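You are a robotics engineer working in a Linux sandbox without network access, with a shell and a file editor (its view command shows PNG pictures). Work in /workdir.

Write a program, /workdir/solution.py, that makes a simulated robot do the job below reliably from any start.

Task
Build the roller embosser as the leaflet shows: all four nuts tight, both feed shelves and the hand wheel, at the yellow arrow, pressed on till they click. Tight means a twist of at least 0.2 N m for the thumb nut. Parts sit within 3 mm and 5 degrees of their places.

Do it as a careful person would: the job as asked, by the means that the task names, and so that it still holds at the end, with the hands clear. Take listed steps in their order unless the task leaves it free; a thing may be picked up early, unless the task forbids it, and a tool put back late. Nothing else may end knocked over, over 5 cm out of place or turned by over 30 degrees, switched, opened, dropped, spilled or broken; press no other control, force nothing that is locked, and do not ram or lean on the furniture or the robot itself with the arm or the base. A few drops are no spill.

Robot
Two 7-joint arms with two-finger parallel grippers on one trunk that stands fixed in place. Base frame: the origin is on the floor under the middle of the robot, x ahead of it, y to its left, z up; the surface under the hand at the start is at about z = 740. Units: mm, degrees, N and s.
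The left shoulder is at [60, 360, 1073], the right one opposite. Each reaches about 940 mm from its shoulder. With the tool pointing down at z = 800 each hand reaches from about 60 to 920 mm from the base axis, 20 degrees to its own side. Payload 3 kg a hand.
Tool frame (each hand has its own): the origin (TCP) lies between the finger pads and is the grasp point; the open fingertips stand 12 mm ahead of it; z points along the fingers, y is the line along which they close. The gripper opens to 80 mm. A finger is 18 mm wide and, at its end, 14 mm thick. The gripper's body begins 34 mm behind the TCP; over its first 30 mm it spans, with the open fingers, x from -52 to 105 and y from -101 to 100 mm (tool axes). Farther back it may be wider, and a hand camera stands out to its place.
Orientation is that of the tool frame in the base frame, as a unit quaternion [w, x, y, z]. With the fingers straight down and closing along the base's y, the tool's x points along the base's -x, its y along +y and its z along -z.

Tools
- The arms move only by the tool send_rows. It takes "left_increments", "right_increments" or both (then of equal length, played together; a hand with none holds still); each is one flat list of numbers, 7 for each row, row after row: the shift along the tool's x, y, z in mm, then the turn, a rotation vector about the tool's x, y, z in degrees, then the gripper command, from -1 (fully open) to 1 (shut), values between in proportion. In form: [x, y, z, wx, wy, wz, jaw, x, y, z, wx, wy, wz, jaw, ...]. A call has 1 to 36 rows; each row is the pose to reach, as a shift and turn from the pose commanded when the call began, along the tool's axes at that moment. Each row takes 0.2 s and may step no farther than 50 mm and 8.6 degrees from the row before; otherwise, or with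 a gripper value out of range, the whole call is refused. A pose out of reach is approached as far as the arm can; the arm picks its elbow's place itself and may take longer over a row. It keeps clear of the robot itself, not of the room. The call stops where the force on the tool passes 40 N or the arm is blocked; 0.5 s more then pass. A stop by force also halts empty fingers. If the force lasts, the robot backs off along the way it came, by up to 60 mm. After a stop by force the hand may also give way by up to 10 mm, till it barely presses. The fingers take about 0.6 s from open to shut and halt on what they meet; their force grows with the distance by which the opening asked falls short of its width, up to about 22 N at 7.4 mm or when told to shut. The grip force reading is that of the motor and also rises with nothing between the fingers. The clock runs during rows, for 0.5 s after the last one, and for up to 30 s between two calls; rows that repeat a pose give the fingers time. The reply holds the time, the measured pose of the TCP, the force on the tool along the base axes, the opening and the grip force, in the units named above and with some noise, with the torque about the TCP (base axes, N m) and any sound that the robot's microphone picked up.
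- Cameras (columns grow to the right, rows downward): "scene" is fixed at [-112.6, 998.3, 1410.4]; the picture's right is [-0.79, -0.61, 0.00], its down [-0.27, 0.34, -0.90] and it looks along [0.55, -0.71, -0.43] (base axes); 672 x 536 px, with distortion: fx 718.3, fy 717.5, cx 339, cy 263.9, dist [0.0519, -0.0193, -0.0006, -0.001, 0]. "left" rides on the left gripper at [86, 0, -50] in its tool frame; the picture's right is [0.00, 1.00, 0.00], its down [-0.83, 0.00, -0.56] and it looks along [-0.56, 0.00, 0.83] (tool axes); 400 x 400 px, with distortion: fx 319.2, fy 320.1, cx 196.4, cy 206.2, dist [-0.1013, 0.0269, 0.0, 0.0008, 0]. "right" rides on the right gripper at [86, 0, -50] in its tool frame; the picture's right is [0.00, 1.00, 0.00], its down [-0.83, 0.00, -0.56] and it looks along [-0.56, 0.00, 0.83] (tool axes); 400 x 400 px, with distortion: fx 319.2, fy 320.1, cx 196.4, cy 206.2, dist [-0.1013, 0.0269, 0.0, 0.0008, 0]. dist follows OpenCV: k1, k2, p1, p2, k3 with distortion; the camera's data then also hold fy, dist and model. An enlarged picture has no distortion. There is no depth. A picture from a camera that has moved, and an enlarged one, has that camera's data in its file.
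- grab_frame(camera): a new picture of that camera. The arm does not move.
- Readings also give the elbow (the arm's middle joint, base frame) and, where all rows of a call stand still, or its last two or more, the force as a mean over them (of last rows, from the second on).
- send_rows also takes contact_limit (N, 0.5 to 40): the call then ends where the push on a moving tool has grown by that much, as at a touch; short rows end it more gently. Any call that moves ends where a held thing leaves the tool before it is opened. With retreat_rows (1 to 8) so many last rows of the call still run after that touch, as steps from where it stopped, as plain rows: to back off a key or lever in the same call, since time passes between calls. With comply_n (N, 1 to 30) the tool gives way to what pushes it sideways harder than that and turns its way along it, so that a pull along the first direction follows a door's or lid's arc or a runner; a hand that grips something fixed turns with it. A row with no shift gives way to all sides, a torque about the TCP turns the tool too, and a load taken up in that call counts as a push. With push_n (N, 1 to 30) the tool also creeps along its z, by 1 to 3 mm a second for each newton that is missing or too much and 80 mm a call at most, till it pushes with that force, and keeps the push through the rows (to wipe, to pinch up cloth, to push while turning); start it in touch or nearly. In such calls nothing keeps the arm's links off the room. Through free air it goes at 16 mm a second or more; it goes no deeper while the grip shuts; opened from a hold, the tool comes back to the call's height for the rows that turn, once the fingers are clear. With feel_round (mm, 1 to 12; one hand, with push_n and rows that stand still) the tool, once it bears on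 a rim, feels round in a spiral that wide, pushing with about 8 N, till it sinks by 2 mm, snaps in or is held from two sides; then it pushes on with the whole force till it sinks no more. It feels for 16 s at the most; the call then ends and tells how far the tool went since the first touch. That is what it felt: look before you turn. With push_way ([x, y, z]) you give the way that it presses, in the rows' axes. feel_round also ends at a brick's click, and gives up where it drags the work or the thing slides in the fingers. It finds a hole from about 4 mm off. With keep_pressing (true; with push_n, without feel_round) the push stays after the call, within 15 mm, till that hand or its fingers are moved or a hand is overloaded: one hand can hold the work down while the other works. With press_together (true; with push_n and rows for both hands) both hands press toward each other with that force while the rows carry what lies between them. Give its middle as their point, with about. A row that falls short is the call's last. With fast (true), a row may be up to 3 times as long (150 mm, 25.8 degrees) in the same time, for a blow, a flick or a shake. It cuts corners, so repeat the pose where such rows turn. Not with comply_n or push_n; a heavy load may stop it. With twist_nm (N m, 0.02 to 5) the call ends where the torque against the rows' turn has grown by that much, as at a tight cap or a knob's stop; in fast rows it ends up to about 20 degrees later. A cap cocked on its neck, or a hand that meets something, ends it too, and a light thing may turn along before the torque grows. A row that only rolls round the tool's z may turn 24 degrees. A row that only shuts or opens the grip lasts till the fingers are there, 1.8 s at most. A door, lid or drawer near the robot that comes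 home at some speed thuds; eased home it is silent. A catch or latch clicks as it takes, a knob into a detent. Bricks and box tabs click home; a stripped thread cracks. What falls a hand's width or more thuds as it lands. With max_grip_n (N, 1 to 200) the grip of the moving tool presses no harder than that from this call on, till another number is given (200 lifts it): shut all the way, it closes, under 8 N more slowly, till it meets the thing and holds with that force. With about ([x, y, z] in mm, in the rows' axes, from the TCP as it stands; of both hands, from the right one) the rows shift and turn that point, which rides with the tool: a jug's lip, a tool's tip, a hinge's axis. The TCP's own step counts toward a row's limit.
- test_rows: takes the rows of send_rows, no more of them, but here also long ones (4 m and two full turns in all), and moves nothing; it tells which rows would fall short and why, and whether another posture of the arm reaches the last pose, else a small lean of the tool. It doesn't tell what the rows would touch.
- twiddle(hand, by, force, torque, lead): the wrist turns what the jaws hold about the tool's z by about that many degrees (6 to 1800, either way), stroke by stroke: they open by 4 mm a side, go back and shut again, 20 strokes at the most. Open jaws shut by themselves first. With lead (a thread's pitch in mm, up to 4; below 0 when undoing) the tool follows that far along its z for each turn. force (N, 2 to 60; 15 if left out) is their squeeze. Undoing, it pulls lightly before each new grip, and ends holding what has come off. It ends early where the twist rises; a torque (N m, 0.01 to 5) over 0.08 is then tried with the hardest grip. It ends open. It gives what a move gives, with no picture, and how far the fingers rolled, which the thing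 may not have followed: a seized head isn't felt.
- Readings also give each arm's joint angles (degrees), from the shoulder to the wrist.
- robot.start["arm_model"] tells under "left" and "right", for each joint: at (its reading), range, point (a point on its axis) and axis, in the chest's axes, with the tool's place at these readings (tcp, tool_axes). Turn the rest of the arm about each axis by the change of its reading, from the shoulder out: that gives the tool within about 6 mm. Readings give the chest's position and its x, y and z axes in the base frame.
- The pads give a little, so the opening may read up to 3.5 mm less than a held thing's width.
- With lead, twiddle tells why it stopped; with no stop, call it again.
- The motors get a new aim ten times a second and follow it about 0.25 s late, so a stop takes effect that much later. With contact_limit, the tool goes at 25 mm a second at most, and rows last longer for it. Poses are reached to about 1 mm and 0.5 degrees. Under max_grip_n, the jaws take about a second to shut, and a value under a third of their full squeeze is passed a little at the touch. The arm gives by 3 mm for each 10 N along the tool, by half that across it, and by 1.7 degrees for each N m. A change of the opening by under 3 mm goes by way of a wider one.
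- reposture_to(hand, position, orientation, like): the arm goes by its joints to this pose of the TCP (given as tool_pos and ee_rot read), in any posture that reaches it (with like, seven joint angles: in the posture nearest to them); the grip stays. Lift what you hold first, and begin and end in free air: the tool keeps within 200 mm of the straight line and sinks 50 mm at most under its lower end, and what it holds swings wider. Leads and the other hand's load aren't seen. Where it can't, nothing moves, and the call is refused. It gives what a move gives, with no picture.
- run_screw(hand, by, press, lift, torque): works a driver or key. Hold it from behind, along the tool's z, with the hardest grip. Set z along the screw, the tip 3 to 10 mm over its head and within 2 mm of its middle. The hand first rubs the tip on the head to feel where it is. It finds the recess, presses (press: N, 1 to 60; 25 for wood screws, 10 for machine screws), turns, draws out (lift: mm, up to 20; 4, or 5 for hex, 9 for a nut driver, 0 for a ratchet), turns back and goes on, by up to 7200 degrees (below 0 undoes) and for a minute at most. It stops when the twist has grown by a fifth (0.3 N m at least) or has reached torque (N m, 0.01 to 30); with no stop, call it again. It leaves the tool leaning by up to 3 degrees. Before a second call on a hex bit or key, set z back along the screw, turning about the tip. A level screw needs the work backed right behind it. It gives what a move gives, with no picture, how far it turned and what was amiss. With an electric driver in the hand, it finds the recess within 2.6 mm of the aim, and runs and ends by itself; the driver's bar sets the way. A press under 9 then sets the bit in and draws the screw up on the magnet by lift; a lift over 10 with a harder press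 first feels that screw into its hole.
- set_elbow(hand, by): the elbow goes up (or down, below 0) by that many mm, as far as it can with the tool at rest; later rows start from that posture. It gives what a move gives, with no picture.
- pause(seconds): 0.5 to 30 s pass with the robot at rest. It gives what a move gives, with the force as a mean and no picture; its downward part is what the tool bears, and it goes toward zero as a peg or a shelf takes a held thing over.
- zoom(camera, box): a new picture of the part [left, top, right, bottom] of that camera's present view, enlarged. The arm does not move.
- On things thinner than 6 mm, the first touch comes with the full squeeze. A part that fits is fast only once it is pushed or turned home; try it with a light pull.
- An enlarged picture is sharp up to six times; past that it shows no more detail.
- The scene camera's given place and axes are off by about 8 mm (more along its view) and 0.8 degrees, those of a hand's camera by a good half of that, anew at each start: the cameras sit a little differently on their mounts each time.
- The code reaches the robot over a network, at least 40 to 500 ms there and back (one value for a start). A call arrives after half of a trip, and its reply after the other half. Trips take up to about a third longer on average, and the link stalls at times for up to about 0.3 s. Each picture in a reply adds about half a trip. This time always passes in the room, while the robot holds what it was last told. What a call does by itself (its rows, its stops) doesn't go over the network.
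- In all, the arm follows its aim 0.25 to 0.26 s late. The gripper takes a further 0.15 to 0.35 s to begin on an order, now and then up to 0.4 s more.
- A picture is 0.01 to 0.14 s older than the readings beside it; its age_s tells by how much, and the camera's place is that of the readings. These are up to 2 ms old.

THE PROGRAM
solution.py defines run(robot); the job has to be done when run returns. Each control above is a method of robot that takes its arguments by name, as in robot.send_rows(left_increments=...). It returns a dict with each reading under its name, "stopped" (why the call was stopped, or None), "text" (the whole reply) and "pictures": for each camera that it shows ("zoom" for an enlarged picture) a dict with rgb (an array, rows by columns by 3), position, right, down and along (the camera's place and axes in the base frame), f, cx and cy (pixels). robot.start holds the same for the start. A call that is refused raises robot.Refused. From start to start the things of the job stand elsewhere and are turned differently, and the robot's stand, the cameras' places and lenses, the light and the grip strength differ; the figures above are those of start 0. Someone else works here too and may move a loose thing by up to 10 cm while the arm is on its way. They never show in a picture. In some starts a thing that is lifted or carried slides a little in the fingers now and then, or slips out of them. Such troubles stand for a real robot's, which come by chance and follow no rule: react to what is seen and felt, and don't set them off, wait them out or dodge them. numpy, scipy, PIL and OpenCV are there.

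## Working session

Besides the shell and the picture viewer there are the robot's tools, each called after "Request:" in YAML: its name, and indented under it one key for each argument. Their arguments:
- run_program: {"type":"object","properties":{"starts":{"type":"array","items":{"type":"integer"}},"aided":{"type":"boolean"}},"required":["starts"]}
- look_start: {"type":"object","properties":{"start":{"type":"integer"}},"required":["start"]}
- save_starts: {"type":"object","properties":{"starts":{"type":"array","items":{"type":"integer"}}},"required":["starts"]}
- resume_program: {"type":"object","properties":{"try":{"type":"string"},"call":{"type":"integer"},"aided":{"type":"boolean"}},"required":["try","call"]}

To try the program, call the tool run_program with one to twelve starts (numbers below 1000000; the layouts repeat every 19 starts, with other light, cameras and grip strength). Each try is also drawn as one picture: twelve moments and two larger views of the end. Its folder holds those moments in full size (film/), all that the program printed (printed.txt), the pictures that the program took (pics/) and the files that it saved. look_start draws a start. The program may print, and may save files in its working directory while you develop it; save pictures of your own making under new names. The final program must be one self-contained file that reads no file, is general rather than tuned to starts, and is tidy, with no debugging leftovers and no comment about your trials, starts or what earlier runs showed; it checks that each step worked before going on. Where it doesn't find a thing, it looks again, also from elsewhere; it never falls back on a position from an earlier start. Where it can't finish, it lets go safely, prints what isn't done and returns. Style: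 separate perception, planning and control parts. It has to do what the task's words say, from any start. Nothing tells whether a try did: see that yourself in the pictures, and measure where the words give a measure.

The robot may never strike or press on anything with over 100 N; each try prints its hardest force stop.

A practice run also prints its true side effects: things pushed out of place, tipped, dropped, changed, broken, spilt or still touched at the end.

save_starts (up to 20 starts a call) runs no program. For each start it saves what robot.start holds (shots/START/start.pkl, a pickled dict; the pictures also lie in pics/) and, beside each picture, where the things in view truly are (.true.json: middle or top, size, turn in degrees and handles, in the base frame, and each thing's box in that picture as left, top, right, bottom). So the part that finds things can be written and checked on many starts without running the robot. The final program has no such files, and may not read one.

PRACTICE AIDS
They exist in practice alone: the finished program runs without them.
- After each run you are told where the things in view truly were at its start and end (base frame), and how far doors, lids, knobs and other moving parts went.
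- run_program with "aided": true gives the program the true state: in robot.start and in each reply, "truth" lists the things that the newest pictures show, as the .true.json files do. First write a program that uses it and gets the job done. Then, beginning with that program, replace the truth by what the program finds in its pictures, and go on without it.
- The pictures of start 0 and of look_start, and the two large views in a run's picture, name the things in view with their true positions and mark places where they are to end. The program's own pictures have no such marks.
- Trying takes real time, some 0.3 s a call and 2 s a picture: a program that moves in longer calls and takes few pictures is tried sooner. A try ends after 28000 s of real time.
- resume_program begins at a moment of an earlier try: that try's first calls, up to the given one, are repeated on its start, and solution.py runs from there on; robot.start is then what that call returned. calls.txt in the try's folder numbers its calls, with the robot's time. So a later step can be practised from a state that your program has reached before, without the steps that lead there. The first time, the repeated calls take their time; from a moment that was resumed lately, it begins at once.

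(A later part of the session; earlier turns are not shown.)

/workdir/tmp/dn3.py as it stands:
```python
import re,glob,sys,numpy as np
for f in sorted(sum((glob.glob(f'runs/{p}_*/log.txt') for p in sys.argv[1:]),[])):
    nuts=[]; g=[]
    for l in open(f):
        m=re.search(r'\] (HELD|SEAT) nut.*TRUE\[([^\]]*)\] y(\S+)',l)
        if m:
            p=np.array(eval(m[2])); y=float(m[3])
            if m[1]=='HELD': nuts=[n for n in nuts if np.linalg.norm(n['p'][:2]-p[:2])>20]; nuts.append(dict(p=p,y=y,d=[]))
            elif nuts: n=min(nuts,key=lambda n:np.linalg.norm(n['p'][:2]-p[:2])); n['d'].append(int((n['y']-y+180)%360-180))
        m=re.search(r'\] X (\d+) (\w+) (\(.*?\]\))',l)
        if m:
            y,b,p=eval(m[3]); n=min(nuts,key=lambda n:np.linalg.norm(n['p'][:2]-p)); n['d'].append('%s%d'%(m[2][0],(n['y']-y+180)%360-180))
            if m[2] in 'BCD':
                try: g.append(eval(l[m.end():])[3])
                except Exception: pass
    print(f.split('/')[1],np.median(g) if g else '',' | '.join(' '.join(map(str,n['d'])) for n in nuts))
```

```bash
cd /workdir; cat src/f_control.py; cat src/z_debug.py; cat src/b_parts.py
```

```text
from e_planning import *  # module

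# ======================================================================
# Control: one arm's moves, touches and pictures
# ======================================================================


class Setback(Exception):
    """A step did not work, but it can be tried again."""


class Dropped(Setback):
    """The part has left the fingers."""


class Unfinished(Exception):
    """The job can't go on."""


class Arm:
    """Keeps track of the pose last commanded (aim) beside the pose measured (tool)."""

    ROWS = 21
    REST_POSTURE = [-24, -25, 0, 140, 0, 65, -24]

    def __init__(self, robot, side):
        self.robot, self.side = robot, side
        self.reach = Reach(1 if side == "left" else -1)
        self.camera = Camera()
        self.clicks = 0
        self.opening = 80.0
        self.parked = False
        self._read(robot.start)
        self.aim = self.tool

    def _read(self, reply):
        w, x, y, z = reply[self.side + "_ee_rot"]
        self.tool = pose(reply[self.side + "_tool_pos"], Rotation.from_quat([x, y, z, w]).as_matrix())
        self.force = np.array(reply[self.side + "_wrist_force"], float)
        self.width = reply[self.side + "_width"]
        self.roll = reply[self.side + "_joint angles"][-1]
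        self.stopped, self.text = reply.get("stopped"), reply.get("text", "")
        self.clicks += bool(re.search(r"heard:.*(snap|click)", self.text))

    @property
    def loaded(self):
        return self.opening == 0 and self.width > 1.5

    def _rows(self, poses):
        numbers, last = [], ORIGIN
        for T in inverse(self.aim) @ np.array(poses):
            short = rotvec(T[:3, :3])
            last = min(short, short - 360 * unit(short), key=lambda v: np.linalg.norm(v - last))
            numbers += [*T[:3, 3], *last, 1 - self.opening / 40]
        return {self.side + "_increments": [float(v) for v in numbers]}

    def _send(self, poses, **options):
        self.parked = False
        self._read(self.robot.send_rows(**self._rows(poses), **options))
        gave_way = self.stopped or "comply_n" in options or "push_n" in options
        self.aim = self.tool if gave_way else poses[-1]
        if self.stopped and "left the tool" in self.stopped:
            self.opening = min(80.0, self.width + 24)
            self._read(self.robot.send_rows(**self._rows([self.aim] * 3)))
            raise Dropped("it slipped out of the fingers")

    def go(self, *goals, stride=45, rest=0, **options):
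        """Moves through the goals. Tells whether a touch or a block stopped it."""
        way = self.reach.steps([self.aim, *goals], stride, roll=self.roll)
        way += way[-1:] * rest
        for first in range(0, len(way), self.ROWS):
            self._send(way[first:first + self.ROWS], **options)
            if self.stopped:
                return True
            distance, degrees = gap(self.aim, self.tool)
            if distance > 25 or degrees > 10:
                self.settle()
                raise Setback("the arm fell short of its way")
        return False

    def move(self, *goals, **options):
        """A move that is meant to meet nothing."""
        if self.go(*goals, **options):
            raise Setback("the hand met something on its way")

    def settle(self):
        """Waits till the tool is still, and brings the aim into line with where that is."""
        for _ in range(4):
            before = self.tool
            self._send([self.aim])
            if gap(before, self.tool)[0] < 0.3:
                break
        distance, degrees = gap(self.aim, self.tool)
        self.aim = between(self.aim, self.tool, 0.3 if distance < 1.5 and degrees < 1.2 else 1.0)

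    def arrive(self, *goals, within=1.5, **options):
        """Moves through the goals and comes to rest at the last one."""
        for way in (goals, goals[-1:], goals[-1:]):
            self.move(*way, rest=2, **options)
            self.settle()
            distance, degrees = gap(self.tool, goals[-1])
            if distance < within and degrees < within:
                return
        if distance > within + 3 or degrees > within + 2:
            raise Setback("the arm can't reach its place")

    def can_follow(self, poses):
        way = self.reach.steps([self.aim, *poses], 400, 50, self.roll)
        try:
            return "fall short" not in self.robot.test_rows(**self._rows(way))["text"]
        except self.robot.Refused:
            return False

    def grip(self, opening):
        self.opening = float(opening)
        self._send([self.aim])

    def push(self, way, distance, force, stride=2.0, **options):
        """Goes along a direction till the push has grown by force. Tells whether it has."""
        return self.go(shifted(self.aim, way * distance), stride=stride, contact_limit=float(force), **options)

    def feel(self, way, force, radius):
        """Feels round for a hole while pushing along a direction."""
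        self._send([self.aim] * 36, push_n=force, feel_round=radius, push_way=(way @ self.aim[:3, :3]).tolist())

    def twiddle(self, degrees, torque):
        """Screws down what is between the fingers, stroke by stroke. Tells whether the twist rose to a torque."""
        self._read(self.robot.twiddle(hand=self.side, by=degrees, force=20, torque=torque, lead=2))
        self.aim, self.opening, reason = self.tool, max(self.width, 39.0), self.stopped
        if self.width < 35:
            self.grip(self.opening)
        if reason and not re.search(r"torque asked|at about [\d.]+ N m", reason):
            raise Setback("the turning was stopped")
        return bool(reason)

    def twist(self, degrees, step, **options):
        """One clockwise stroke with the hardest grip, after which the fingers open again.
        Tells whether a limit on the torque ended it."""
        opening = self.opening
        try:
            self.grip(0)
            self._send([self.aim @ pose(R=turn(EZ, a)) for a in range(step, degrees + 1, step)], **options)
            return "torque" in (self.stopped or "")
        finally:
            self.grip(opening)

    def look(self, target=None, size=None):
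        """A picture from the hand's camera; with a size in mm, enlarged to that much round a target."""
        if size is None:
            data = self.robot.grab_frame(camera=self.side)["pictures"][self.side]
        else:
            x, y, depth = apply(inverse(self.tool @ MOUNT @ self.camera.error), target)
            lens = self.robot.start["pictures"][self.side]
            half = min(lens["f"] * size / depth / 2, 195)
            u, v = np.clip(np.array([x, y]) * lens["f"] / depth + (lens["cx"], lens["cy"]), half, 399 - half)
            corners = [int(c) for c in (u - half, v - half, u + half, v + half)]
            data = self.robot.zoom(camera=self.side, box=corners)["pictures"]["zoom"]
        return Picture(data, self.camera, self.width)

    def park(self):
        """Goes up and out to its own side, and there takes a posture with the elbow up."""
        if self.parked:
            return
        place = pose((400, 600 * self.reach.sign, 1080), DOWN)
        high = aloft(self.aim)
        try:
            self.go(high)
            self.go(raised(high, max(0, 980 - high[2, 3])), place)
        except Setback:
            pass
        self._read(self.robot.reposture_to(hand=self.side, position=place[:3, 3].tolist(),
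                                           orientation=[0, 0, 1, 0], like=self.REST_POSTURE))
        self.aim = self.tool
        self.settle()
        self.parked = True


# ---------------- debugging harness (not part of the final program) ----------------
import pickle, time, traceback, builtins
_LOG, _REC, _S = open("log.txt", "w"), open("rec.pkl", "wb"), dict(clock=0, n=0, truth=[], t0=time.time(), out=[])
def log(*a):
    _LOG.write(f"[{_S['clock']:.0f}] " + " ".join(str(x) for x in a) + "\n"); _LOG.flush()
def print(*a):
    log("PRINT", *a); s = " ".join(map(str, a))
    if not s.endswith(": fitted"): _S["out"].append(f"{_S['clock']:.0f} {s}"[:150])
def rec(tag, **k):
    pickle.dump(dict(tag=tag, clock=_S["clock"], **k), _REC); _REC.flush()
def r1(x): return np.round(np.asarray(x, float), 1).tolist()
def show(T): return f"{r1(T[:3,3])} y{heading(T[:3,0]):.1f} t{angle(T[:3,2],EZ):.1f}"
def dif(A, B, frame=np.eye(4)):
    x = offset(A, B); return f"{r1(x[:3] @ frame[:3,:3])}{r1(np.degrees(x[3:] @ frame[:3,:3]))}"
KN = {'embosser': 'base', 'black': 'black', 'white': 'white', 'red': 'red', 'grey': 'grey', 'pink': 'pink', 'cream': 'shelf', 'bridge': 'bridge', 'thumb': 'nut', 'hand': 'wheel'}
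def tru(kind, p):
    c = [t for t in _S["truth"] if (KN.get(t["name"].split()[0]) == kind or kind in t["name"]) and "centre" in t]
    if not c: return ""
    t = min(c, key=lambda t: np.linalg.norm(np.array(t["centre"]) - p)); return f"TRUE{t['centre']} y{t.get('yaw')} t{t.get('tilt')}"
def ids(ps): return [p.n for p in ps]
def things(ts): return [(t.kind, t.place, t.score) for t in ts]
class _Robot:
    def __init__(s, r): s._r, s.start, s.Refused = r, r.start, r.Refused
    def __getattr__(s, name):
        def call(**k):
            try: r = getattr(s._r, name)(**k)
            except s.Refused as e: log("REFUSED", name, str(e)[:300]); raise
            _S["clock"] = r.get("clock", _S["clock"])
            if name in ("grab_frame", "zoom"): _S["truth"] = r.get("truth", []); _S["n"] += 1; return r
            h = k.get("hand") or ("left" if "left_increments" in k else "right")
            if name == "test_rows":
                if "fall short" in r["text"]: log("  test", h, r["text"].replace("\n", " ")[22:140])
                return r
            o = {a: (round(b, 1) if isinstance(b, float) else b) for a, b in k.items() if "incr" not in a and a not in ("hand", "position", "orientation", "like", "push_way")}
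            rows = k.get(h + "_increments", [])
            extra = " | ".join(l for l in r["text"].split("\n") if not l.startswith(("left", "right", "chest", "clock", "stop")))
            log("   ", name[:4], h[0], len(rows) // 7, o or "", r[h + "_tool_pos"], "F", r[h + "_wrist_force"], "w", r[h + "_width"], f"g{r[h + '_grip_force']} T{r[h + '_torque'][2]}" if name == "twiddle" or "twist_nm" in k else "", "j", [int(j) for j in r[h + "_joint angles"]] if len(rows) != 7 else "", "STOP " + re.sub(r"stopped in | \(\w+ hand\)|; the commanded pose.*|the force on the tool | by as much as was asked", "", r["stopped"])[:130] if r.get("stopped") else "", extra[-120:])
            return r
        return call
_pinit = Picture.__init__
def _pi(s, data, camera, opening):
    _pinit(s, data, camera, opening); s.n = _S["n"]
    rec("pic", n=s.n, meta={k: v for k, v in data.items() if k != "rgb"}, opening=opening, cam=id(camera), error=camera.error, cast=camera.cast, truth=_S["truth"])
Picture.__init__ = _pi
def wrap(owner, name, after):
    f = owner[name] if isinstance(owner, dict) else getattr(owner, name)
    def g(*a, **k):
        t = time.time(); pre = getattr(a[0], "base", None); r = f(*a, **k); _S["dt"], _S["pre"] = round(time.time() - t), pre
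        try: after(r, *a, **k)
        except Exception: log(traceback.format_exc())
        return r
    owner.__setitem__(name, g) if isinstance(owner, dict) else setattr(owner, name, g)
_G = globals()
def _cal(r, sightings, base):
    cams = list(dict.fromkeys(p.camera for p, _ in sightings))
    log("CAL", len(sightings), show(r[0]), round(r[1], 2), tru("base", r[0][:3, 3]), [dif(np.eye(4), c.error) for c in cams]); rec("cal", base=r[0], cams={id(c): (c.error, c.cast) for c in cams}, pics=ids(p for p, _ in sightings))
wrap(_G, "calibrate", _cal)
def _find(r, wanted, pictures, low, high, others, *a, **k):
    log("FIND", f"{_S['dt']}s", wanted, ids(pictures), "; ".join(f"{t.kind} {t.score:.2f} {t.middle.round().astype(int).tolist()} t{angle(t.place[:3,2],EZ):.0f}" for t in r)); rec("find", wanted=wanted, pics=ids(pictures), low=low, high=high, others=things(others), found=things(r))
wrap(_G, "find", _find)
def _again(r, thing, pictures, others):
    log("AGAIN", thing.kind, f"{_S['dt']}s", ids(pictures), r and f"{r.score:.2f} {show(r.place)} d{dif(thing.place, r.place)}", tru(thing.kind, thing.middle)); rec("again", kind=thing.kind, old=thing.place, place=r and r.place, score=r and r.score, pics=ids(pictures), others=things(others))
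wrap(_G, "find_again", _again)
def _conf(r, thing, pictures, latest, others):
    log("CONF", latest.n, None if r is None else dif(thing.place, r), tru(thing.kind, thing.middle)); rec("conf", kind=thing.kind, old=thing.place, place=r, pics=[latest.n], others=things(others))
wrap(_G, "confirmed", _conf)
def _held(r, kind, expected, tool, picture, margin):
    log("HELD", kind, picture.n, round(r[1], 2), dif(expected, r[0], tool), show(r[0]), tru(kind, r[0][:3, 3])); rec("held", kind=kind, old=expected, place=r[0], score=r[1], tool=tool, pics=[picture.n], others=[])
wrap(_G, "held_pose", _held)
def _track(r, scene, pictures, held=()):
    others = scene.machine()[1:] + list(held) + scene.loose
    log("BASE", ids(pictures), r, round(quality(SHAPES["base"], scene.base, pictures, solids_of(others)), 2), dif(_S["pre"], scene.base), show(scene.base), tru("base", scene.base[:3, 3])); rec("base", kind="base", place=scene.base, old=_S["pre"], pics=ids(pictures), others=things(others))
wrap(Scene, "track_base", _track)
def _seat(r, scene, kind, seat, pictures):
    log("SEAT", kind, ids(pictures), round(r.score, 2), dif(scene.base @ seat, r.place, scene.base), show(r.place), tru(kind, r.middle)); rec("seat", kind=kind, place=r.place, old=scene.base @ seat, score=r.score, pics=ids(pictures), others=things(scene.things()))
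wrap(_G, "part_at_seat", _seat)
def _work(r, b, plans):
    log("PLAN", f"{_S['dt']}s", r and f"{r.thing.kind} arm{r.reach.sign} w{r.width}/{r.opening} lean {lean_of(r.start @ r.grasp):.0f}>{lean_of(r.end @ r.grasp):.0f} to {show(r.end)} grasp{r1(r.grasp[:3,3])}")
    if r is None: rec("noplan", base=b.scene.base, fitted=b.scene.fitted, furniture=things(b.scene.furniture), loose=things(b.scene.loose), cradles=things(b.scene.cradles))
wrap(Builder, "workable", _work)
_run = run
def run(robot):
    try: _run(_Robot(robot))
    except Exception: _S["out"].append(traceback.format_exc()[-900:]); log(traceback.format_exc())
    builtins.print("\n".join(_S["out"][-8:]), f"| {_S['clock']:.0f}s sim, {time.time() - _S['t0']:.0f}s real, {_S['n']} pics")
from a_geometry import *  # module

# ======================================================================
# The kit and the hand (mm). The base's frame has its origin under the
# middle of the plate and its x along the yellow arrow.
# ======================================================================

TABLE_Z = 740.0
BOARD_THICKNESS = 8.0
POSTS = [(x, y) for x in (80, -80) for y in (26, -26)]
POST_TOP = 121.0
ORIGIN = np.zeros(3)
PLATE_TOP = 17.5
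ARROW = np.array([(66, -46, 18.1), (66, -68.2, 18.1), (94.3, -57.1, 18.1)])


def base_shape():
    s = Shape(3.0)
    s.block((-100, 100), (-75, 75), (1.3, PLATE_TOP))
    for x, y in POSTS:
        a, b = np.sign(x), np.sign(y)
        s.outline([(a * u, b * v, PLATE_TOP) for u, v in ((42, 22), (50, 22), (50, 64), (42, 64))])
        s.cylinder((x, y, 0), EZ, 3.9, (PLATE_TOP, POST_TOP - 4), rims=())
        s.circle(np.array((x, y, POST_TOP - 0.2)), EZ, 2.95)
    s.outline(ARROW)
    return s


def block_shape(height, notched):
    """A block's edges are rounded, so they show a little inside its full size."""
    s, (d, w, h) = Shape(2.0), np.array([10, 37, height / 2]) - 0.17
    for y in (26, -26):
        s.circle(np.array((0, y, h)), EZ, 4.9)
        s.circle(np.array((0, y, -h)), EZ, 4.9)
    if not notched:
        s.block((-d, d), (-w, w), (-h, h))
        return s
    s.solids += [box((-d, d), (-w, w), (-h, h - 10.1)),
                 box((-d, d), (5.4, w), (-h, h)), box((-d, d), (-w, -5.4), (-h, h))]
    side = [(w, -h), (w, h), (7, h), (5.4, h - 1.5), (5.4, h - 4.7), (4.7, h - 7.4), (2.7, h - 9.4)]
    side += [(0, h - 10.1)] + [(-y, z) for y, z in side[::-1]]
    for x in (d, -d):
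        s.outline([(x, y, z) for y, z in side])
    for y, z in side[:3] + side[-3:]:
        s.line((-d, y, z), (d, y, z))
    return s


def roller_shape(long_end):
    s = Shape(3.0)
    s.cylinder(ORIGIN, EX, 15, (-68.8, 68.8))
    s.cylinder(ORIGIN, EX, 5, (68.8, long_end), rims=(1,))
    s.cylinder(ORIGIN, EX, 5, (-91.5, -68.8), rims=(0,))
    return s


def shelf_shape():
    s = Shape(2.5)
    s.block((-48.9, 48.9), (-24.9, 24.9), (17.8, 20.9))
    for x in ((43.1, 48.9), (-48.9, -43.1)):
        s.block(x, (-24.9, 24.9), (20.9, 32.8))
        s.block(x, (-19.8, 19.8), (-33, 17.8))
    return s


def bridge_shape():
    s = Shape(3.0)
    s.block((-92, 92), (-37, 37), (-4, 4))
    s.block((-34.7, 34.7), (-6.5, 6.5), (4, 23.7))
    for x, y in POSTS:
        s.circle(np.array((x, y, 4)), EZ, 4.85)
        s.circle(np.array((x, y, -4)), EZ, 4.85)
    return s


def nut_shape():
    s = Shape(1.5)
    s.solids.append(prism(ORIGIN, EZ, 13, (-4, 8), 12))
    s.cylinder(ORIGIN, EZ, 12.8, (-4, 8))
    s.solids.pop()
    s.cylinder(ORIGIN, EZ, 8, (-8, -4), rims=(0,))
    s.circle(EZ * 8, EZ, 4.3)
    s.circle(EZ * -8, EZ, 4.3)
    return s


def wheel_shape():
    s = Shape(2.0)
    s.cylinder(ORIGIN, EX, 27, (-9, 9))
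    s.circle(EX * 9.1, EX, 14)
    s.circle(EX * -9, EX, 5.3)
    return s


def board_shape():
    s = Shape(8.0)
    s.block((-155, 155), (-125, 125), (-4, 4))
    return s


def leaflet_shape(lengthwise=True):
    """A card that leans back by 30 degrees from its front edge, with the room under it."""
    s, w = Shape(8.0), 208
    for x, z in ((0, 4), (47.5, 86.3), (152, 267)) if lengthwise else ():
        s.line((x, w, z), (x, -w, z))
    for y in (w, -w):
        s.outline([(191, y, 2), (0, y, 3), (152, y, 267)], closed=False)
    corners = [(x, y, z) for y in (w, -w) for x, z in ((-2.3, 0), (191, 0), (191, 267), (152, 267))]
    s.solids.append(Solid(corners, [EX, -EX, EY, -EY, EZ, -EZ, turn(EY, 30) @ -EX]))
    return s


SHAPES = {
    "base": base_shape(),
    "black": block_shape(36, True),
    "white": block_shape(30, True),
    "red": block_shape(12, False),
    "grey": roller_shape(91.5),
    "pink": roller_shape(113.5),
    "shelf": shelf_shape(),
    "bridge": bridge_shape(),
    "nut": nut_shape(),
    "wheel": wheel_shape(),
    "board": board_shape(),
    "leaflet": leaflet_shape(),
}
LEAFLET_ENDS = leaflet_shape(lengthwise=False)
KIT = {"black": 2, "grey": 1, "white": 2, "pink": 1, "shelf": 2, "red": 2, "bridge": 1, "nut": 4, "wheel": 1}

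# The ways a thing can lie: the axis of its own that points up, and the turn
# about the vertical after which it looks the same. The usual way comes first.
BLOCK_RESTS = [(EZ, 180), (EX, 360), (-EZ, 180), (EY, 360)]
RESTS = {
    "base": [(EZ, 360)],
    "board": [(EZ, 180)],
    "leaflet": [(EZ, 360)],
    "black": BLOCK_RESTS,
    "white": BLOCK_RESTS,
    "red": [(EZ, 180), (EX, 180), (unit((1, 0, 1.5)), 360)],
    "grey": [(EZ, 180)],
    "pink": [(EZ, 360)],
    "shelf": [(EZ, 180), (EY, 360), (-EZ, 180), (EX, 360)],
    "bridge": [(EZ, 180), (EY, 360), (unit((0, 0.67, -1)), 360)],
    "nut": [(EZ, 1), (EX, 360), (unit((1, 0, 0.9)), 360), (-EZ, 1), (unit((1, 0, -0.9)), 360)],
    "wheel": [(EZ, 360), (EX, 1), (-EX, 1)],
}


# Where each part ends, in the base's frame.
SEATS = {
    "black": [(80, 0, 35.8), (-80, 0, 35.8)],
    "grey": [(0, 0, 48.3)],
    "white": [(80, 0, 68.8), (-80, 0, 68.8)],
    "pink": [(0, 0, 78.8)],
    "shelf": [(0, 43, 43), (0, -43, 43)],
    "red": [(80, 0, 89.8), (-80, 0, 89.8)],
    "bridge": [(0, 0, 99.8)],
    "nut": [(x, y, 111.8) for x, y in POSTS],
    "wheel": [(107.6, 0, 78.8)],
}
FINGERTIP = 12 * EZ
MOUNT = pose((86, 0, -50), np.column_stack([EY, unit((-0.8268, 0, -0.5625)), unit((-0.5625, 0, 0.8268))]))


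@functools.cache
def hand_shape(opening):
    """The gripper, its camera and the wrist, in the tool frame."""
    s, w = Shape(4.0), opening / 2
    for side in (1, -1):
        s.block((-9.5, 9.5), sorted((side * w, side * (w + 15))), (-9, 12))
        s.block((-10, 10), sorted((side * (w + 7), side * (w + 21))), (-18, -9))
        s.block((-11, 11), sorted((side * (w + 10), side * (w + 27))), (-35, -18))
    s.pitch = 8.0
    s.block((-21, 21), (-103, 103), (-75, -35))
    s.block((-32, 32), (-106, 106), (-130, -75))
    s.block((-52, -21), (-16, 16), (-86, -47))
    s.block((76, 105), (-15, 15), (-86, -50))
    s.block((105, 112), (-15, 15), (-80, -60))
    s.block((30, 76), (-6, 6), (-102, -72))
    s.pitch = 16.0
    s.block((-80, 80), (-80, 80), (-160, -112))
    s.block((-50, 50), (-50, 50), (-260, -160))
    return s
```

```bash
cd /workdir; cat src/a_geometry.py; cat src/d_finding.py
```

```text
import contextlib
import copy
import functools
import heapq
import itertools
import re

import cv2
import numpy as np
from scipy.linalg import block_diag
from scipy.spatial import ConvexHull
from scipy.spatial.transform import Rotation

# ======================================================================
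# Geometry: rigid poses as 4 x 4 matrices, convex solids, edge models
# ======================================================================

EX, EY, EZ = np.eye(3)


def unit(v):
    v = np.asarray(v, float)
    return v / np.maximum(np.linalg.norm(v, axis=-1, keepdims=True), 1e-12)


def turn(axis, degrees):
    return Rotation.from_rotvec(unit(axis) * np.radians(degrees)).as_matrix()


def rotvec(R):
    return Rotation.from_matrix(R).as_rotvec(degrees=True)


def pose(p=(0, 0, 0), R=None):
    T = np.eye(4)
    T[:3, 3] = p
    if R is not None:
        T[:3, :3] = R
    return T


def inverse(T):
    return pose(-T[:3, :3].T @ T[:3, 3], T[:3, :3].T)


def apply(T, points):
    return np.asarray(points, float) @ T[:3, :3].T + T[:3, 3]


def shifted(T, d):
    return pose(T[:3, 3] + d, T[:3, :3])


def nudged(T, x):
    """T shifted by x[:3] (mm) and turned about its own origin by x[3:] (radians)."""
    return pose(T[:3, 3] + x[:3], Rotation.from_rotvec(x[3:]).as_matrix() @ T[:3, :3])


def offset(A, B):
    """The six numbers by which A is nudged to give B."""
    return np.r_[B[:3, 3] - A[:3, 3], np.radians(rotvec(B[:3, :3] @ A[:3, :3].T))]


def gap(A, B):
    """Distance (mm) and angle (degrees) between two poses."""
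    x = offset(A, B)
    return np.linalg.norm(x[:3]), np.degrees(np.linalg.norm(x[3:]))


def between(A, B, share):
    return nudged(A, offset(A, B) * share)


def dot(a, b):
    return (a * b).sum(-1)


def angle(a, b):
    return np.degrees(np.arccos(np.clip(dot(unit(a), unit(b)), -1, 1)))


def swing(a, b):
    """The smallest rotation that takes direction a to direction b."""
    axis = np.cross(a, b)
    if np.linalg.norm(axis) < 1e-9:
        axis = np.cross(a, EX if abs(unit(a)[0]) < 0.9 else EY)
    return turn(axis, angle(a, b))


def heading(v):
    return np.degrees(np.arctan2(v[1], v[0]))


def wrapped(degrees):
    return (degrees + 180) % 360 - 180


class Solid:
    """A convex body: corner points, and faces as normals . p <= limits."""

    def __init__(self, corners, normals):
        self.corners = np.asarray(corners, float)
        self.normals = np.asarray(normals, float)
        self.limits = (self.corners @ self.normals.T).max(0)
        self.middle = self.corners.mean(0)
        self.radius = np.linalg.norm(self.corners - self.middle, axis=1).max()

    def moved(self, T):
        return Solid(apply(T, self.corners), self.normals @ T[:3, :3].T)

    def distance(self, points):
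        """A lower bound of the distance from the body, negative inside."""
        return (points @ self.normals.T - self.limits).max(-1)

    def hides(self, eye, points, skin=0.25):
        room = self.limits - skin - self.normals @ eye
        slope = (points - eye) @ self.normals.T
        t = room / np.where(np.abs(slope) < 1e-9, 1e-9, slope)
        enter = np.where(slope < 0, t, 0).max(1)
        leave = np.where(slope >= 0, t, 1).min(1)
        return enter < np.minimum(leave, 1)


def box(x, y, z):
    return Solid(list(itertools.product(x, y, z)), np.vstack([np.eye(3), -np.eye(3)]))


def ring(centre, axis, radius, sides, phase=0.0):
    a = np.radians(phase + np.arange(sides) * 360 / sides)
    u = unit(np.cross(np.cross(axis, np.roll(axis, 1)), axis))
    v = np.cross(axis, u)
    return np.asarray(centre, float) + radius * (np.outer(np.cos(a), u) + np.outer(np.sin(a), v))


def prism(centre, axis, radius, span, sides=16):
    corners = np.vstack([ring(centre + axis * s, axis, radius, sides) for s in span])
    return Solid(corners, np.vstack([ring((0, 0, 0), axis, 1, sides, 180 / sides), axis, -axis]))


class Shape:
    """A part as convex solids plus the edges that show in a picture."""

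    def __init__(self, pitch):
        self.pitch = pitch
        self.solids, self.tubes = [], []
        self.points, self.tangents = np.zeros((0, 3)), np.zeros((0, 3))

    def _add(self, points, tangents):
        self.points = np.vstack([self.points, points])
        self.tangents = np.vstack([self.tangents, np.broadcast_to(unit(tangents), points.shape)])

    def line(self, a, b):
        a, b = np.asarray(a, float), np.asarray(b, float)
        n = max(1, int(round(np.linalg.norm(b - a) / self.pitch)))
        self._add(a + np.outer((np.arange(n) + 0.5) / n, b - a), b - a)

    def outline(self, corners, closed=True):
        for i in range(len(corners) - (not closed)):
            self.line(corners[i], corners[(i + 1) % len(corners)])

    def circle(self, centre, axis, radius):
        points = ring(centre, axis, radius, max(16, int(round(6.28 * radius / self.pitch))))
        self._add(points, np.cross(axis, points - centre))

    def block(self, x, y, z):
        solid = box(x, y, z)
        self.solids.append(solid)
        for a, b in itertools.combinations(solid.corners, 2):
            if np.count_nonzero(a - b) == 1:
                self.line(a, b)

    def cylinder(self, centre, axis, radius, span, rims=(0, 1)):
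        centre = np.asarray(centre, float)
        self.solids.append(prism(centre, axis, radius, span))
        n = max(2, int(round((span[1] - span[0]) / self.pitch)))
        along = span[0] + (np.arange(n) + 0.5) / n * (span[1] - span[0])
        self.tubes.append((centre + np.outer(along, axis), axis, radius))
        for end in rims:
            self.circle(centre + axis * span[end], axis, radius)

    def include(self, other, T):
        self.solids += [s.moved(T) for s in other.solids]
        self.tubes += [(apply(T, spine), T[:3, :3] @ axis, radius) for spine, axis, radius in other.tubes]
        self._add(apply(T, other.points), other.tangents @ T[:3, :3].T)

    def edges(self, eye):
        """Edge points and tangents, with the outlines of cylinders as seen from eye."""
        points, tangents = [self.points], [self.tangents]
        for spine, axis, radius in self.tubes:
            out = eye - spine[0]
            out = out - axis * (out @ axis)
            c = min(radius / max(np.linalg.norm(out), 1e-9), 1.0)
            for side in (1, -1):
                rim = unit(out) * c + side * np.cross(axis, unit(out)) * np.sqrt(1 - c * c)
                points.append(spine + radius * rim)
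                tangents.append(np.broadcast_to(axis, spine.shape))
        return np.vstack(points), np.vstack(tangents)

    def cloud(self):
        """Points on all edges and along the cylinders, for clearance checks."""
        sides = [spine + r * way for spine, axis, r in self.tubes for way in ring((0, 0, 0), axis, 1, 8)]
        return np.vstack([self.points, *sides, *(s.corners for s in self.solids)])

    def distance(self, points):
        """A lower bound of how near the nearest of the points comes to the shape."""
        return min(solid.distance(points).min() for solid in self.solids)

    def visible_edges(self, eye):
        points, tangents = self.edges(eye)
        seen = np.ones(len(points), bool)
        for solid in self.solids:
            seen[seen] = ~solid.hides(eye, points[seen])
        return points[seen], tangents[seen]
from c_vision import *  # module

# Scores from which a fit is worth a closer look, is believed, and is beyond doubt.
PLAUSIBLE, CONVINCING, CLEAR = 0.3, 0.42, 0.5
FINE = (2.5, 1.8, 1.2, 0.8, 0.5, 0.4)
END_FOR_END = pose(R=turn(EZ, 180))


class Thing:
    """Something on the table, with its pose and how well the pictures bear it out."""

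    def __init__(self, kind, place, score=1.0, evidence=0.0):
        self.kind, self.shape, self.evidence = kind, SHAPES[kind], evidence
        self.troubles = 0
        self.put(place, score)

    def put(self, place, score):
        self.place, self.score, self.middle = place, score, place[:3, 3]
        self.solids = [s.moved(place) for s in self.shape.solids]

    def overlaps(self, other, depth=4.0):
        for a, b in ((self, other), (other, self)):
            points = np.vstack([apply(a.place, a.shape.points), [s.middle for s in a.solids]])
            if any((s.distance(points) < -depth).any() for s in b.solids):
                return True
        return np.linalg.norm(self.middle - other.middle) < 12

    def bottom(self):
        return min(s.corners[:, 2].min() for s in self.solids)

    def top(self):
        return max(s.corners[:, 2].max() for s in self.solids)


def solids_of(things):
    return [s for thing in things for s in thing.solids]


def squared_up(kind, place):
    """The same pose of a round or reversible part, with its own z as near upward as can be."""
    R = place[:3, :3]
    if kind in ("grey", "pink", "wheel") and abs(R[2, 0]) < 0.9:
        y = unit(np.cross(EZ, R[:, 0]))
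        R = np.column_stack([R[:, 0], y, np.cross(R[:, 0], y)])
    elif kind == "nut" and abs(R[2, 2]) < 0.9:
        y = unit(np.cross(R[:, 2], EZ))
        R = np.column_stack([np.cross(y, R[:, 2]), y, R[:, 2]])
    elif kind == "red" and R[2, 2] < 0:
        R = R @ turn(EY, 180)
    return pose(place[:3, 3], R)


STENCILS = {kind: [Stencil(SHAPES[kind], swing(up, EZ)) for up, _ in ways] for kind, ways in RESTS.items()}


def best_views(pictures, point, count=4):
    """The pictures that show a point from nearest."""
    showing = [p for p in pictures if p.shows(point[None])[0]]
    return sorted(showing, key=lambda p: np.linalg.norm(p.place[:3, 3] - point) / p.focal[0])[:count]


def yellowness(points, facing, pictures, blinds=()):
    """How far the pictures show a patch as yellow: from -1 (not at all) to 1, and 0 if unseen."""
    votes = []
    for p in pictures:
        slant = unit(p.place[:3, 3] - points[0]) @ facing
        seen = points[p.shows(points, blinds)]
        if slant > 0.1 and len(seen):
            votes.append(slant * (2 * sample(p.likeness("nut"), p.project(seen)[0][None]).mean() - 1))
    return sum(votes) / max(1.0, np.abs(votes).sum())


def arrow_seen(base, picture):
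    return yellowness(apply(base, (ARROW + 2 * ARROW.mean(0)) / 3), EZ, [picture])


def cap_seen(wheel, pictures, blinds):
    return yellowness(apply(wheel, ring(9.2 * EX, EX, 9.5, 8)), wheel[:3, 0], pictures, blinds)


def rated(kind, place, pictures, blinds):
    share, length = support(SHAPES[kind], place, pictures, blinds)
    trust = colour_share(SHAPES[kind], place, pictures, kind, blinds) ** 0.5
    trust *= (1 if len(pictures) > 1 else 0.85) * (1 if place[2, 2] > 0.9 else 0.9)
    return Thing(kind, place, share * trust, (share - 0.25) * length * trust)


def examine(kind, guess, pictures, others, askew=True):
    """Fits a thing near a guess of its pose; a loose part may lie a little askew."""
    shape = SHAPES[kind]
    if kind not in KIT:
        place = fit(shape, guess, pictures, FLAT, (10, 8, 5, 3, 2, 1))[0]
        if kind == "leaflet":
            place = max((place @ pose((0, y, 0)) for y in range(-60, 61, 6)),
                        key=lambda T: fit(LEAFLET_ENDS, T, pictures, FLAT, (3, 1.5))[1])
        return rated(kind, place, pictures, ())
    pictures = best_views(pictures, guess[:3, 3])
    blinds = [s for s in solids_of(others) if s.distance(guess[:3, 3]) < 120]
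    place, score = fit(shape, guess, pictures, blinds=blinds)
    if askew and 0.33 < score < 0.6:
        for axis in (EX, EY, -EX, -EY):
            other = fit(shape, nudged(guess, np.r_[ORIGIN, 0.2 * axis]), pictures, blinds=blinds)
            if other[1] > score + 0.02:
                place, score = other
    place = squared_up(kind, place)
    if kind == "wheel":
        place = max((place, place @ END_FOR_END), key=lambda T: cap_seen(T, pictures, blinds))
    return rated(kind, place, pictures, blinds)


def candidates(kind, sweep, pictures, others, count, highest):
    """Fitted poses for things of a kind, from the best places of a sweep."""
    guesses = []
    for stencil, (_, period) in zip(STENCILS[kind], RESTS[kind]):
        size = np.linalg.norm(stencil.points[:, :2], axis=1).max()
        yaws = np.linspace(0, period, int(np.ceil(period / min(15, 250 / size))), endpoint=False)
        if kind == "leaflet":
            yaws = yaws[np.cos(np.radians(yaws)) > 0.8]
        floors = np.arange(0, highest + 5 * (kind in ("grey", "pink")) + 1, 4) if kind in KIT else np.zeros(1)
        guesses += sweep.search(stencil, kind, yaws, TABLE_Z + stencil.rise + floors, count, 12 if kind == "board" else 7)
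    filled = [s for s in solids_of(others) if s.radius > 20]
    guesses = [(score, g) for score, g in guesses if all(s.distance(g[:3, 3]) > -2 for s in filled)]
    guesses.sort(key=lambda g: -g[0])
    found = [examine(kind, guess, pictures, others) for _, guess in guesses[:3 * count]]
    return [t for t in found if t.score > PLAUSIBLE and t.bottom() > TABLE_Z - 7]


def find(wanted, pictures, low, high, others, highest=BOARD_THICKNESS, mistakes=()):
    """Up to the wanted number of each kind within a rectangle of the table. Where
    two readings claim the same room, the one that explains more edges wins."""
    sweep = Sweep(pictures, low, high, wanted)
    counts = {kind: {"board": 20, "leaflet": 5}.get(kind, n + 2) for kind, n in wanted.items()}
    pool = [t for kind in wanted for t in candidates(kind, sweep, pictures, others, counts[kind], highest)]
    pool = [t for t in pool if t.score > CLEAR
            or all(m.kind != t.kind or np.linalg.norm(m.middle - t.middle) > 12 for m in mistakes)]
    found = []

    def depth(thing, rival):
        """Slots, posts and stubs reach into the solids of the parts that they hold."""
        return 10.5 if thing.score > CLEAR and rival.kind in ("base", "pink") and rival not in found else 4.0

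    for thing in sorted(pool, key=lambda t: -t.evidence):
        room = wanted[thing.kind] > sum(t.kind == thing.kind for t in found)
        rivals = found + [t for t in others if t.kind != "board"]
        if thing.kind == "board":
            room &= thing.score > CONVINCING
            room &= all(t.kind != "board" or np.linalg.norm(t.middle - thing.middle) > 240 for t in found)
        elif any(t.kind != "board" and thing.overlaps(t, depth(thing, t)) for t in rivals):
            continue
        if room:
            found.append(thing)
    return found


def find_again(thing, pictures, others):
    """A thing as new pictures show it near its last known pose, or None."""
    kind = thing.kind
    if not best_views(pictures, thing.middle):
        return None
    found = [examine(kind, thing.place, pictures, others)]
    if found[0].score < 0.6:
        floor = max(BOARD_THICKNESS, thing.bottom() - TABLE_Z + 4)
        found += find({kind: 1}, pictures, thing.middle - 40, thing.middle + 40, others, floor)
    best = max(found, key=lambda t: t.score)
    if kind == "nut" and (best.score < 0.7 or best.place[2, 2] < 0.95):
        for tilt, yaw in [(0, 0), (180, 0), *itertools.product((25, 52, 90, 128), range(0, 360, 30))]:
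            found.append(examine(kind, pose(best.middle, turn(EZ, yaw) @ turn(EY, tilt)), pictures, others, False))
    return max(found, key=lambda t: t.score * (t.bottom() > TABLE_Z - 4))


def confirmed(thing, pictures, latest, others):
    """A thing's pose with one more picture to go by, or None if that no longer shows it there."""
    blinds = [s for s in solids_of(others) if s.distance(thing.middle) < 120]
    place = fit(thing.shape, thing.place, [latest], stiffness(2, 3), FINE, blinds)[0]
    if rated(thing.kind, place, [latest], blinds).score < PLAUSIBLE or gap(place, thing.place)[0] > 5:
        return None
    return fit(thing.shape, thing.place, [*pictures, latest, latest], stiffness(2, 3), FINE, blinds)[0]


def sight_base(pictures, low, high):
    """Pairs of a picture and the base's pose as that picture alone shows it, within a rectangle
    of the table. The cameras need not be calibrated. The clearest sighting comes first."""
    prior, seen = stiffness(8, (0.5, 0.5, 5)), []
    for picture in pictures:
        sweep = Sweep([picture], low, high, ["base"])
        guesses = [guess for z in TABLE_Z + np.array([-12, 0, 12])
                   for _, guess in sweep.search(STENCILS["base"][0], "base", np.arange(0, 180, 3), [z], 1)]
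        fits = [fit(SHAPES["base"], guess, [picture], prior, (7, 5, 4, 3, 2, 1.2, 0.8, 0.5)) for guess in guesses]
        place, score = max(fits, key=lambda f: f[1], default=(None, 0))
        if score > 0.5:
            seen.append((rated("base", place, [picture], ()).evidence, picture, place))
    seen = [(picture, place) for _, picture, place in sorted(seen, key=lambda s: -s[0])]
    seen = [(p, T if T[:3, 0] @ seen[0][1][:3, 0] > 0 else T @ END_FOR_END) for p, T in seen]
    votes = sum(arrow_seen(T, p) - arrow_seen(T @ END_FOR_END, p) for p, T in seen)
    return seen if votes > 0 else [(p, T @ END_FOR_END) for p, T in seen]


def levelled(place):
    return pose((*place[:2, 3], TABLE_Z), turn(EZ, heading(place[:3, 0])))


class Scene:
    """What is known of the table: the base with its fitted parts, and the things around it."""

    def __init__(self):
        self.base = None
        self.fitted = []
        self.furniture = []
        self.loose = []
        self.cradles = []
        self.outline = None

    def mark_table(self):
        """Notes the stands of the round parts, and the patch of table that the things prove to be there."""
        self.cradles = [Thing(t.kind, t.place) for t in self.loose if t.kind in ("grey", "pink", "wheel")]
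        sure = [t for t in self.things() if t.score > CLEAR]
        self.outline = ConvexHull(np.vstack([s.corners[:, :2] for s in solids_of(sure)])).equations

    def machine(self):
        if self.base is None:
            return []
        return [Thing("base", self.base)] + [Thing(kind, self.base @ seat) for kind, seat in self.fitted]

    def things(self, without=None):
        return self.machine() + self.furniture + [t for t in self.loose if t is not without]

    def free_seats(self, kind):
        taken = [seat[:3, 3] for k, seat in self.fitted if k == kind]
        return [pose(p) for p in SEATS[kind] if all(np.linalg.norm(p - q) > 15 for q in taken)]

    def wanted(self):
        return {kind: len(self.free_seats(kind)) for kind in KIT if self.free_seats(kind)}

    def misses(self, kind):
        """Whether fewer loose parts of a kind are known than are still needed."""
        return sum(t.kind == kind for t in self.loose) < len(self.free_seats(kind))

    def lies_on_machine(self, thing):
        x, y, z = np.abs(apply(inverse(self.base), thing.middle))
        return y < 75 and (x < 100 or (x < 135 and z > 60))

    def neighbours(self, thing, radius):
        """The loose things near one, the nearest first."""
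        near = [(t.shape.distance(apply(inverse(t.place), thing.middle[None])), t) for t in self.loose if t is not thing]
        return [t for distance, t in sorted(near, key=lambda n: n[0]) if distance < radius]

    def refresh(self, pictures, centre):
        """Refits the loose things round one as far as the pictures show them."""
        for old in self.neighbours(centre, 120):
            if old.kind != "nut" and len(best_views(pictures, old.middle)) > 1:
                new = examine(old.kind, old.place, pictures, self.things(without=old))
                if new.score > max(CONVINCING, old.score - 0.1):
                    old.put(new.place, new.score)

    def track_base(self, pictures, held=()):
        """Refits the base in new pictures. Gives False if they show that it isn't where it was."""
        blinds = solids_of(self.machine()[1:] + list(held) + self.loose)
        if support(SHAPES["base"], self.base, pictures, blinds)[1] < 60:
            return True
        prior = stiffness((1.5, 1.5, 0.2), (0.02, 0.02, 0.5))
        place, score = fit(SHAPES["base"], self.base, pictures, prior, (3, 2, 1.2, 0.8, 0.5), blinds)
        if score > 0.45:
            self.base = place
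        return score > 0.45

    def locate_base(self, pictures):
        """Searches for the base near where it stood. Tells whether it was found."""
        whole, middle = Shape(3.0), self.base[:3, 3]
        parts = [Thing(kind, seat) for kind, seat in [("base", np.eye(4)), *self.fitted]]
        for part in parts:
            whole.include(part.shape, part.place)
        stencil = Stencil(whole, np.eye(3))
        colours = [min(parts, key=lambda t: min(s.distance(p) for s in t.solids)).kind for p in stencil.tops]
        yaws = heading(self.base[:3, 0]) + np.arange(-45, 46, 3)
        sweep = Sweep(pictures, middle - 130, middle + 130, colours)
        guesses = sweep.search(stencil, colours, yaws, [TABLE_Z], 4)
        fits = [fit(whole, guess, pictures, FLAT, (6, 4, 3, 2, 1.2, 0.8)) for _, guess in guesses]
        place, score = max(fits, key=lambda f: f[1], default=(None, 0))
        if score > CONVINCING:
            self.base = place
        return score > CONVINCING and self.track_base(pictures)


def held_pose(kind, expected, tool, picture, margin):
    """Fits a part that is in the fingers. It counts as having slid or swung in the
    plane of the pads only if that explains the picture better by a margin."""
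    shape, axes = SHAPES[kind], tool[:3, :3]
    place, score = fit(shape, expected, [picture], stiffness((0.4, 0.3, 0.4), (0.3, 0.5, 0.3), axes), FINE)
    slides = [(0, 0, 0)] + list(itertools.product((-4, 0, 4), (0, 4, 8, 12), (-9, 0, 9)))
    for x, z, swung in slides if score < 0.58 else slides[:1]:
        guess = tool @ pose((x, 0, z), turn(EY, swung)) @ inverse(tool) @ expected
        other = fit(shape, guess, [picture], stiffness((1.2, 0.4, 2), (0.4, 3, 0.4), axes), FINE)
        if other[1] > score + margin:
            (place, score), margin = other, 0.04
    return place, score


def part_at_seat(scene, kind, seat, pictures):
    """The best reading of a part that is on its seat, or has stopped short of it."""
    way, length = (EX, 20) if kind == "wheel" else (EZ, POST_TOP + 22 - seat[2, 3])
    prior = stiffness(1.2 + 4 * way, 4 - 2.5 * way, scene.base[:3, :3])
    middle, best = apply(scene.base, seat[:3, 3]), None
    blinds = solids_of(t for t in scene.things() if t.kind != kind or np.linalg.norm(t.middle - middle) > 15)
    for short in np.arange(0, length, 5):
        place = fit(SHAPES[kind], scene.base @ shifted(seat, short * way), pictures, prior, FINE, blinds)[0]
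        part = rated(kind, place, pictures, blinds)
        if best is None or part.score > best.score + 0.06:
            best = part
    return best


def is_seated(part, place, slack=0.0, rise=0.0):
    x, y, z = apply(inverse(place), part.middle)
    askew = angle(part.place[:3, 2], place[:3, 2]) if part.kind == "nut" else gap(part.place, place)[1]
    return np.hypot(x, y) < 3.2 + slack and -4 - slack < z < 2.3 + max(slack, rise) and askew < 4.5 + slack
```

```bash
cd /workdir; ls runs | tail -14; python tmp/dn3.py 025; cat lg.sh raw.sh; ./lg.sh 025_start47 'PRINT' 160
```

```text
024_start36
024_start37
025_start38
025_start39
025_start40
025_start41
025_start42
025_start43
025_start44
025_start45
025_start46
025_start47
025_start48
025_start50
025_start38  7 36 | 8 | 4 | 7
025_start39  
025_start40  2 32 | -3 | 12 | 10
025_start41  -8 | 5 | 4 40 | 13
025_start42  
025_start43  8 | 5 | 2 34 | 6
025_start44  2 | 6 40 | 1 | 10
025_start45  6 | 12 31 | 4 | 5
025_start46  4 | 9 36 | 3 | 8
025_start47  1 | 9 | -14 -14 | 6 34
025_start48  
025_start50  5 | 2 | 9 33 | 6
#!/bin/bash
# lg.sh RUN [grep pattern] [width]
grep -v '^\[[0-9]*\]     ' runs/$1/log.txt | grep -v '\]   test' | grep -E "${2:-.}" | cut -c1-${3:-200}
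#!/bin/bash
# raw.sh RUN FROM TO [width] : raw log without settles/joints/tests
awk -F'[][]' -v a=$2 -v b=$3 '$2>=a && $2<=b' runs/$1/log.txt | grep -v '\]   test' | grep -vE 'send . 1  .* j +$' | sed -E "s/ j \[[^]]*\]//; s/'contact_limit'/cl/; s/'comply_n'/co/; s/^\[([0-9]+)\] +/\1 /; s/, /,/g" | cut -c1-${4:-170}
[242] PRINT black foot block: fitted
[313] PRINT black foot block: fitted
[384] PRINT grey roller: fitted
[439] PRINT white bearing block: fitted
[471] PRINT white bearing block: setting it down elsewhere for a better grip
[600] PRINT white bearing block: fitted
[679] PRINT pink roller: fitted
[751] PRINT feed shelf: fitted
[831] PRINT feed shelf: fitted
[891] PRINT red pressure block: fitted
[910] PRINT red pressure block: setting it down elsewhere for a better grip
[1023] PRINT red pressure block: fitted
[1081] PRINT bridge plate: fitted
[1340] PRINT thumb nut: fitted
[1404] PRINT thumb nut: it slipped out of the fingers
[1688] PRINT thumb nut: fitted
[1707] PRINT thumb nut: the fingers can't get at it
[1753] PRINT thumb nut: the fingers can't get at it
[2219] PRINT thumb nut: fitted
[2236] PRINT thumb nut: the fingers can't get at it
[2282] PRINT thumb nut: the fingers can't get at it
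[2328] PRINT thumb nut: the fingers can't get at it
[2375] PRINT thumb nut: the fingers can't get at it
[2458] PRINT thumb nut: setting it down elsewhere for a better grip
[2482] PRINT thumb nut: the fingers didn't get down to it
[2549] PRINT thumb nut: the fingers can't get at it
[2632] PRINT thumb nut: setting it down elsewhere for a better grip
[2701] PRINT thumb nut: setting it down elsewhere for a better grip
[2761] PRINT thumb nut: setting it down elsewhere for a better grip
[2813] PRINT thumb nut: it slipped out of the fingers
[3083] PRINT thumb nut: fitted
[3145] PRINT thumb nut: it isn't tight yet
[3233] PRINT thumb nut: it isn't tight yet
[3320] PRINT thumb nut: it isn't tight yet
```

```bash
cd /workdir; grep -h " X " runs/025_*/log.txt | cut -c1-200 | head -40; cat exp/smoke.py
```

```text
[578] X smoke recentre
[617] X smoke done
[532] X smoke recentre
[570] X smoke done
[941] X smoke recentre pink
[982] X smoke done
[553] X smoke recentre
[600] X smoke done
[569] X smoke recentre
[613] X smoke done
_persist0 = Builder.persist
def _persist(self, what, step, *a):
    r = _persist0(self, what, step, *a)
    mode = int(abs(self.robot.start["left_tool_pos"][0]) * 10) % 4
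    try:
        if mode == 0 and a == ("white",) and not self.scene.free_seats("white"):
            log("X smoke recentre"); self.recentre("grey", self.scene.machine()[-1]); log("X smoke done")
        if mode == 1 and a == ("wheel",):
            log("X smoke press"); self.press_wheel(pose(SEATS["wheel"][0])); log("X smoke done")
        if mode == 2 and a == ("red",) and not self.scene.free_seats("red"):
            log("X smoke recentre pink"); self.recentre("pink", self.scene.machine()[-1]); log("X smoke done")
    except (Setback, self.robot.Refused) as e: log("X smoke", repr(e)); self.hands.park()
    return r
Builder.persist = _persist
```

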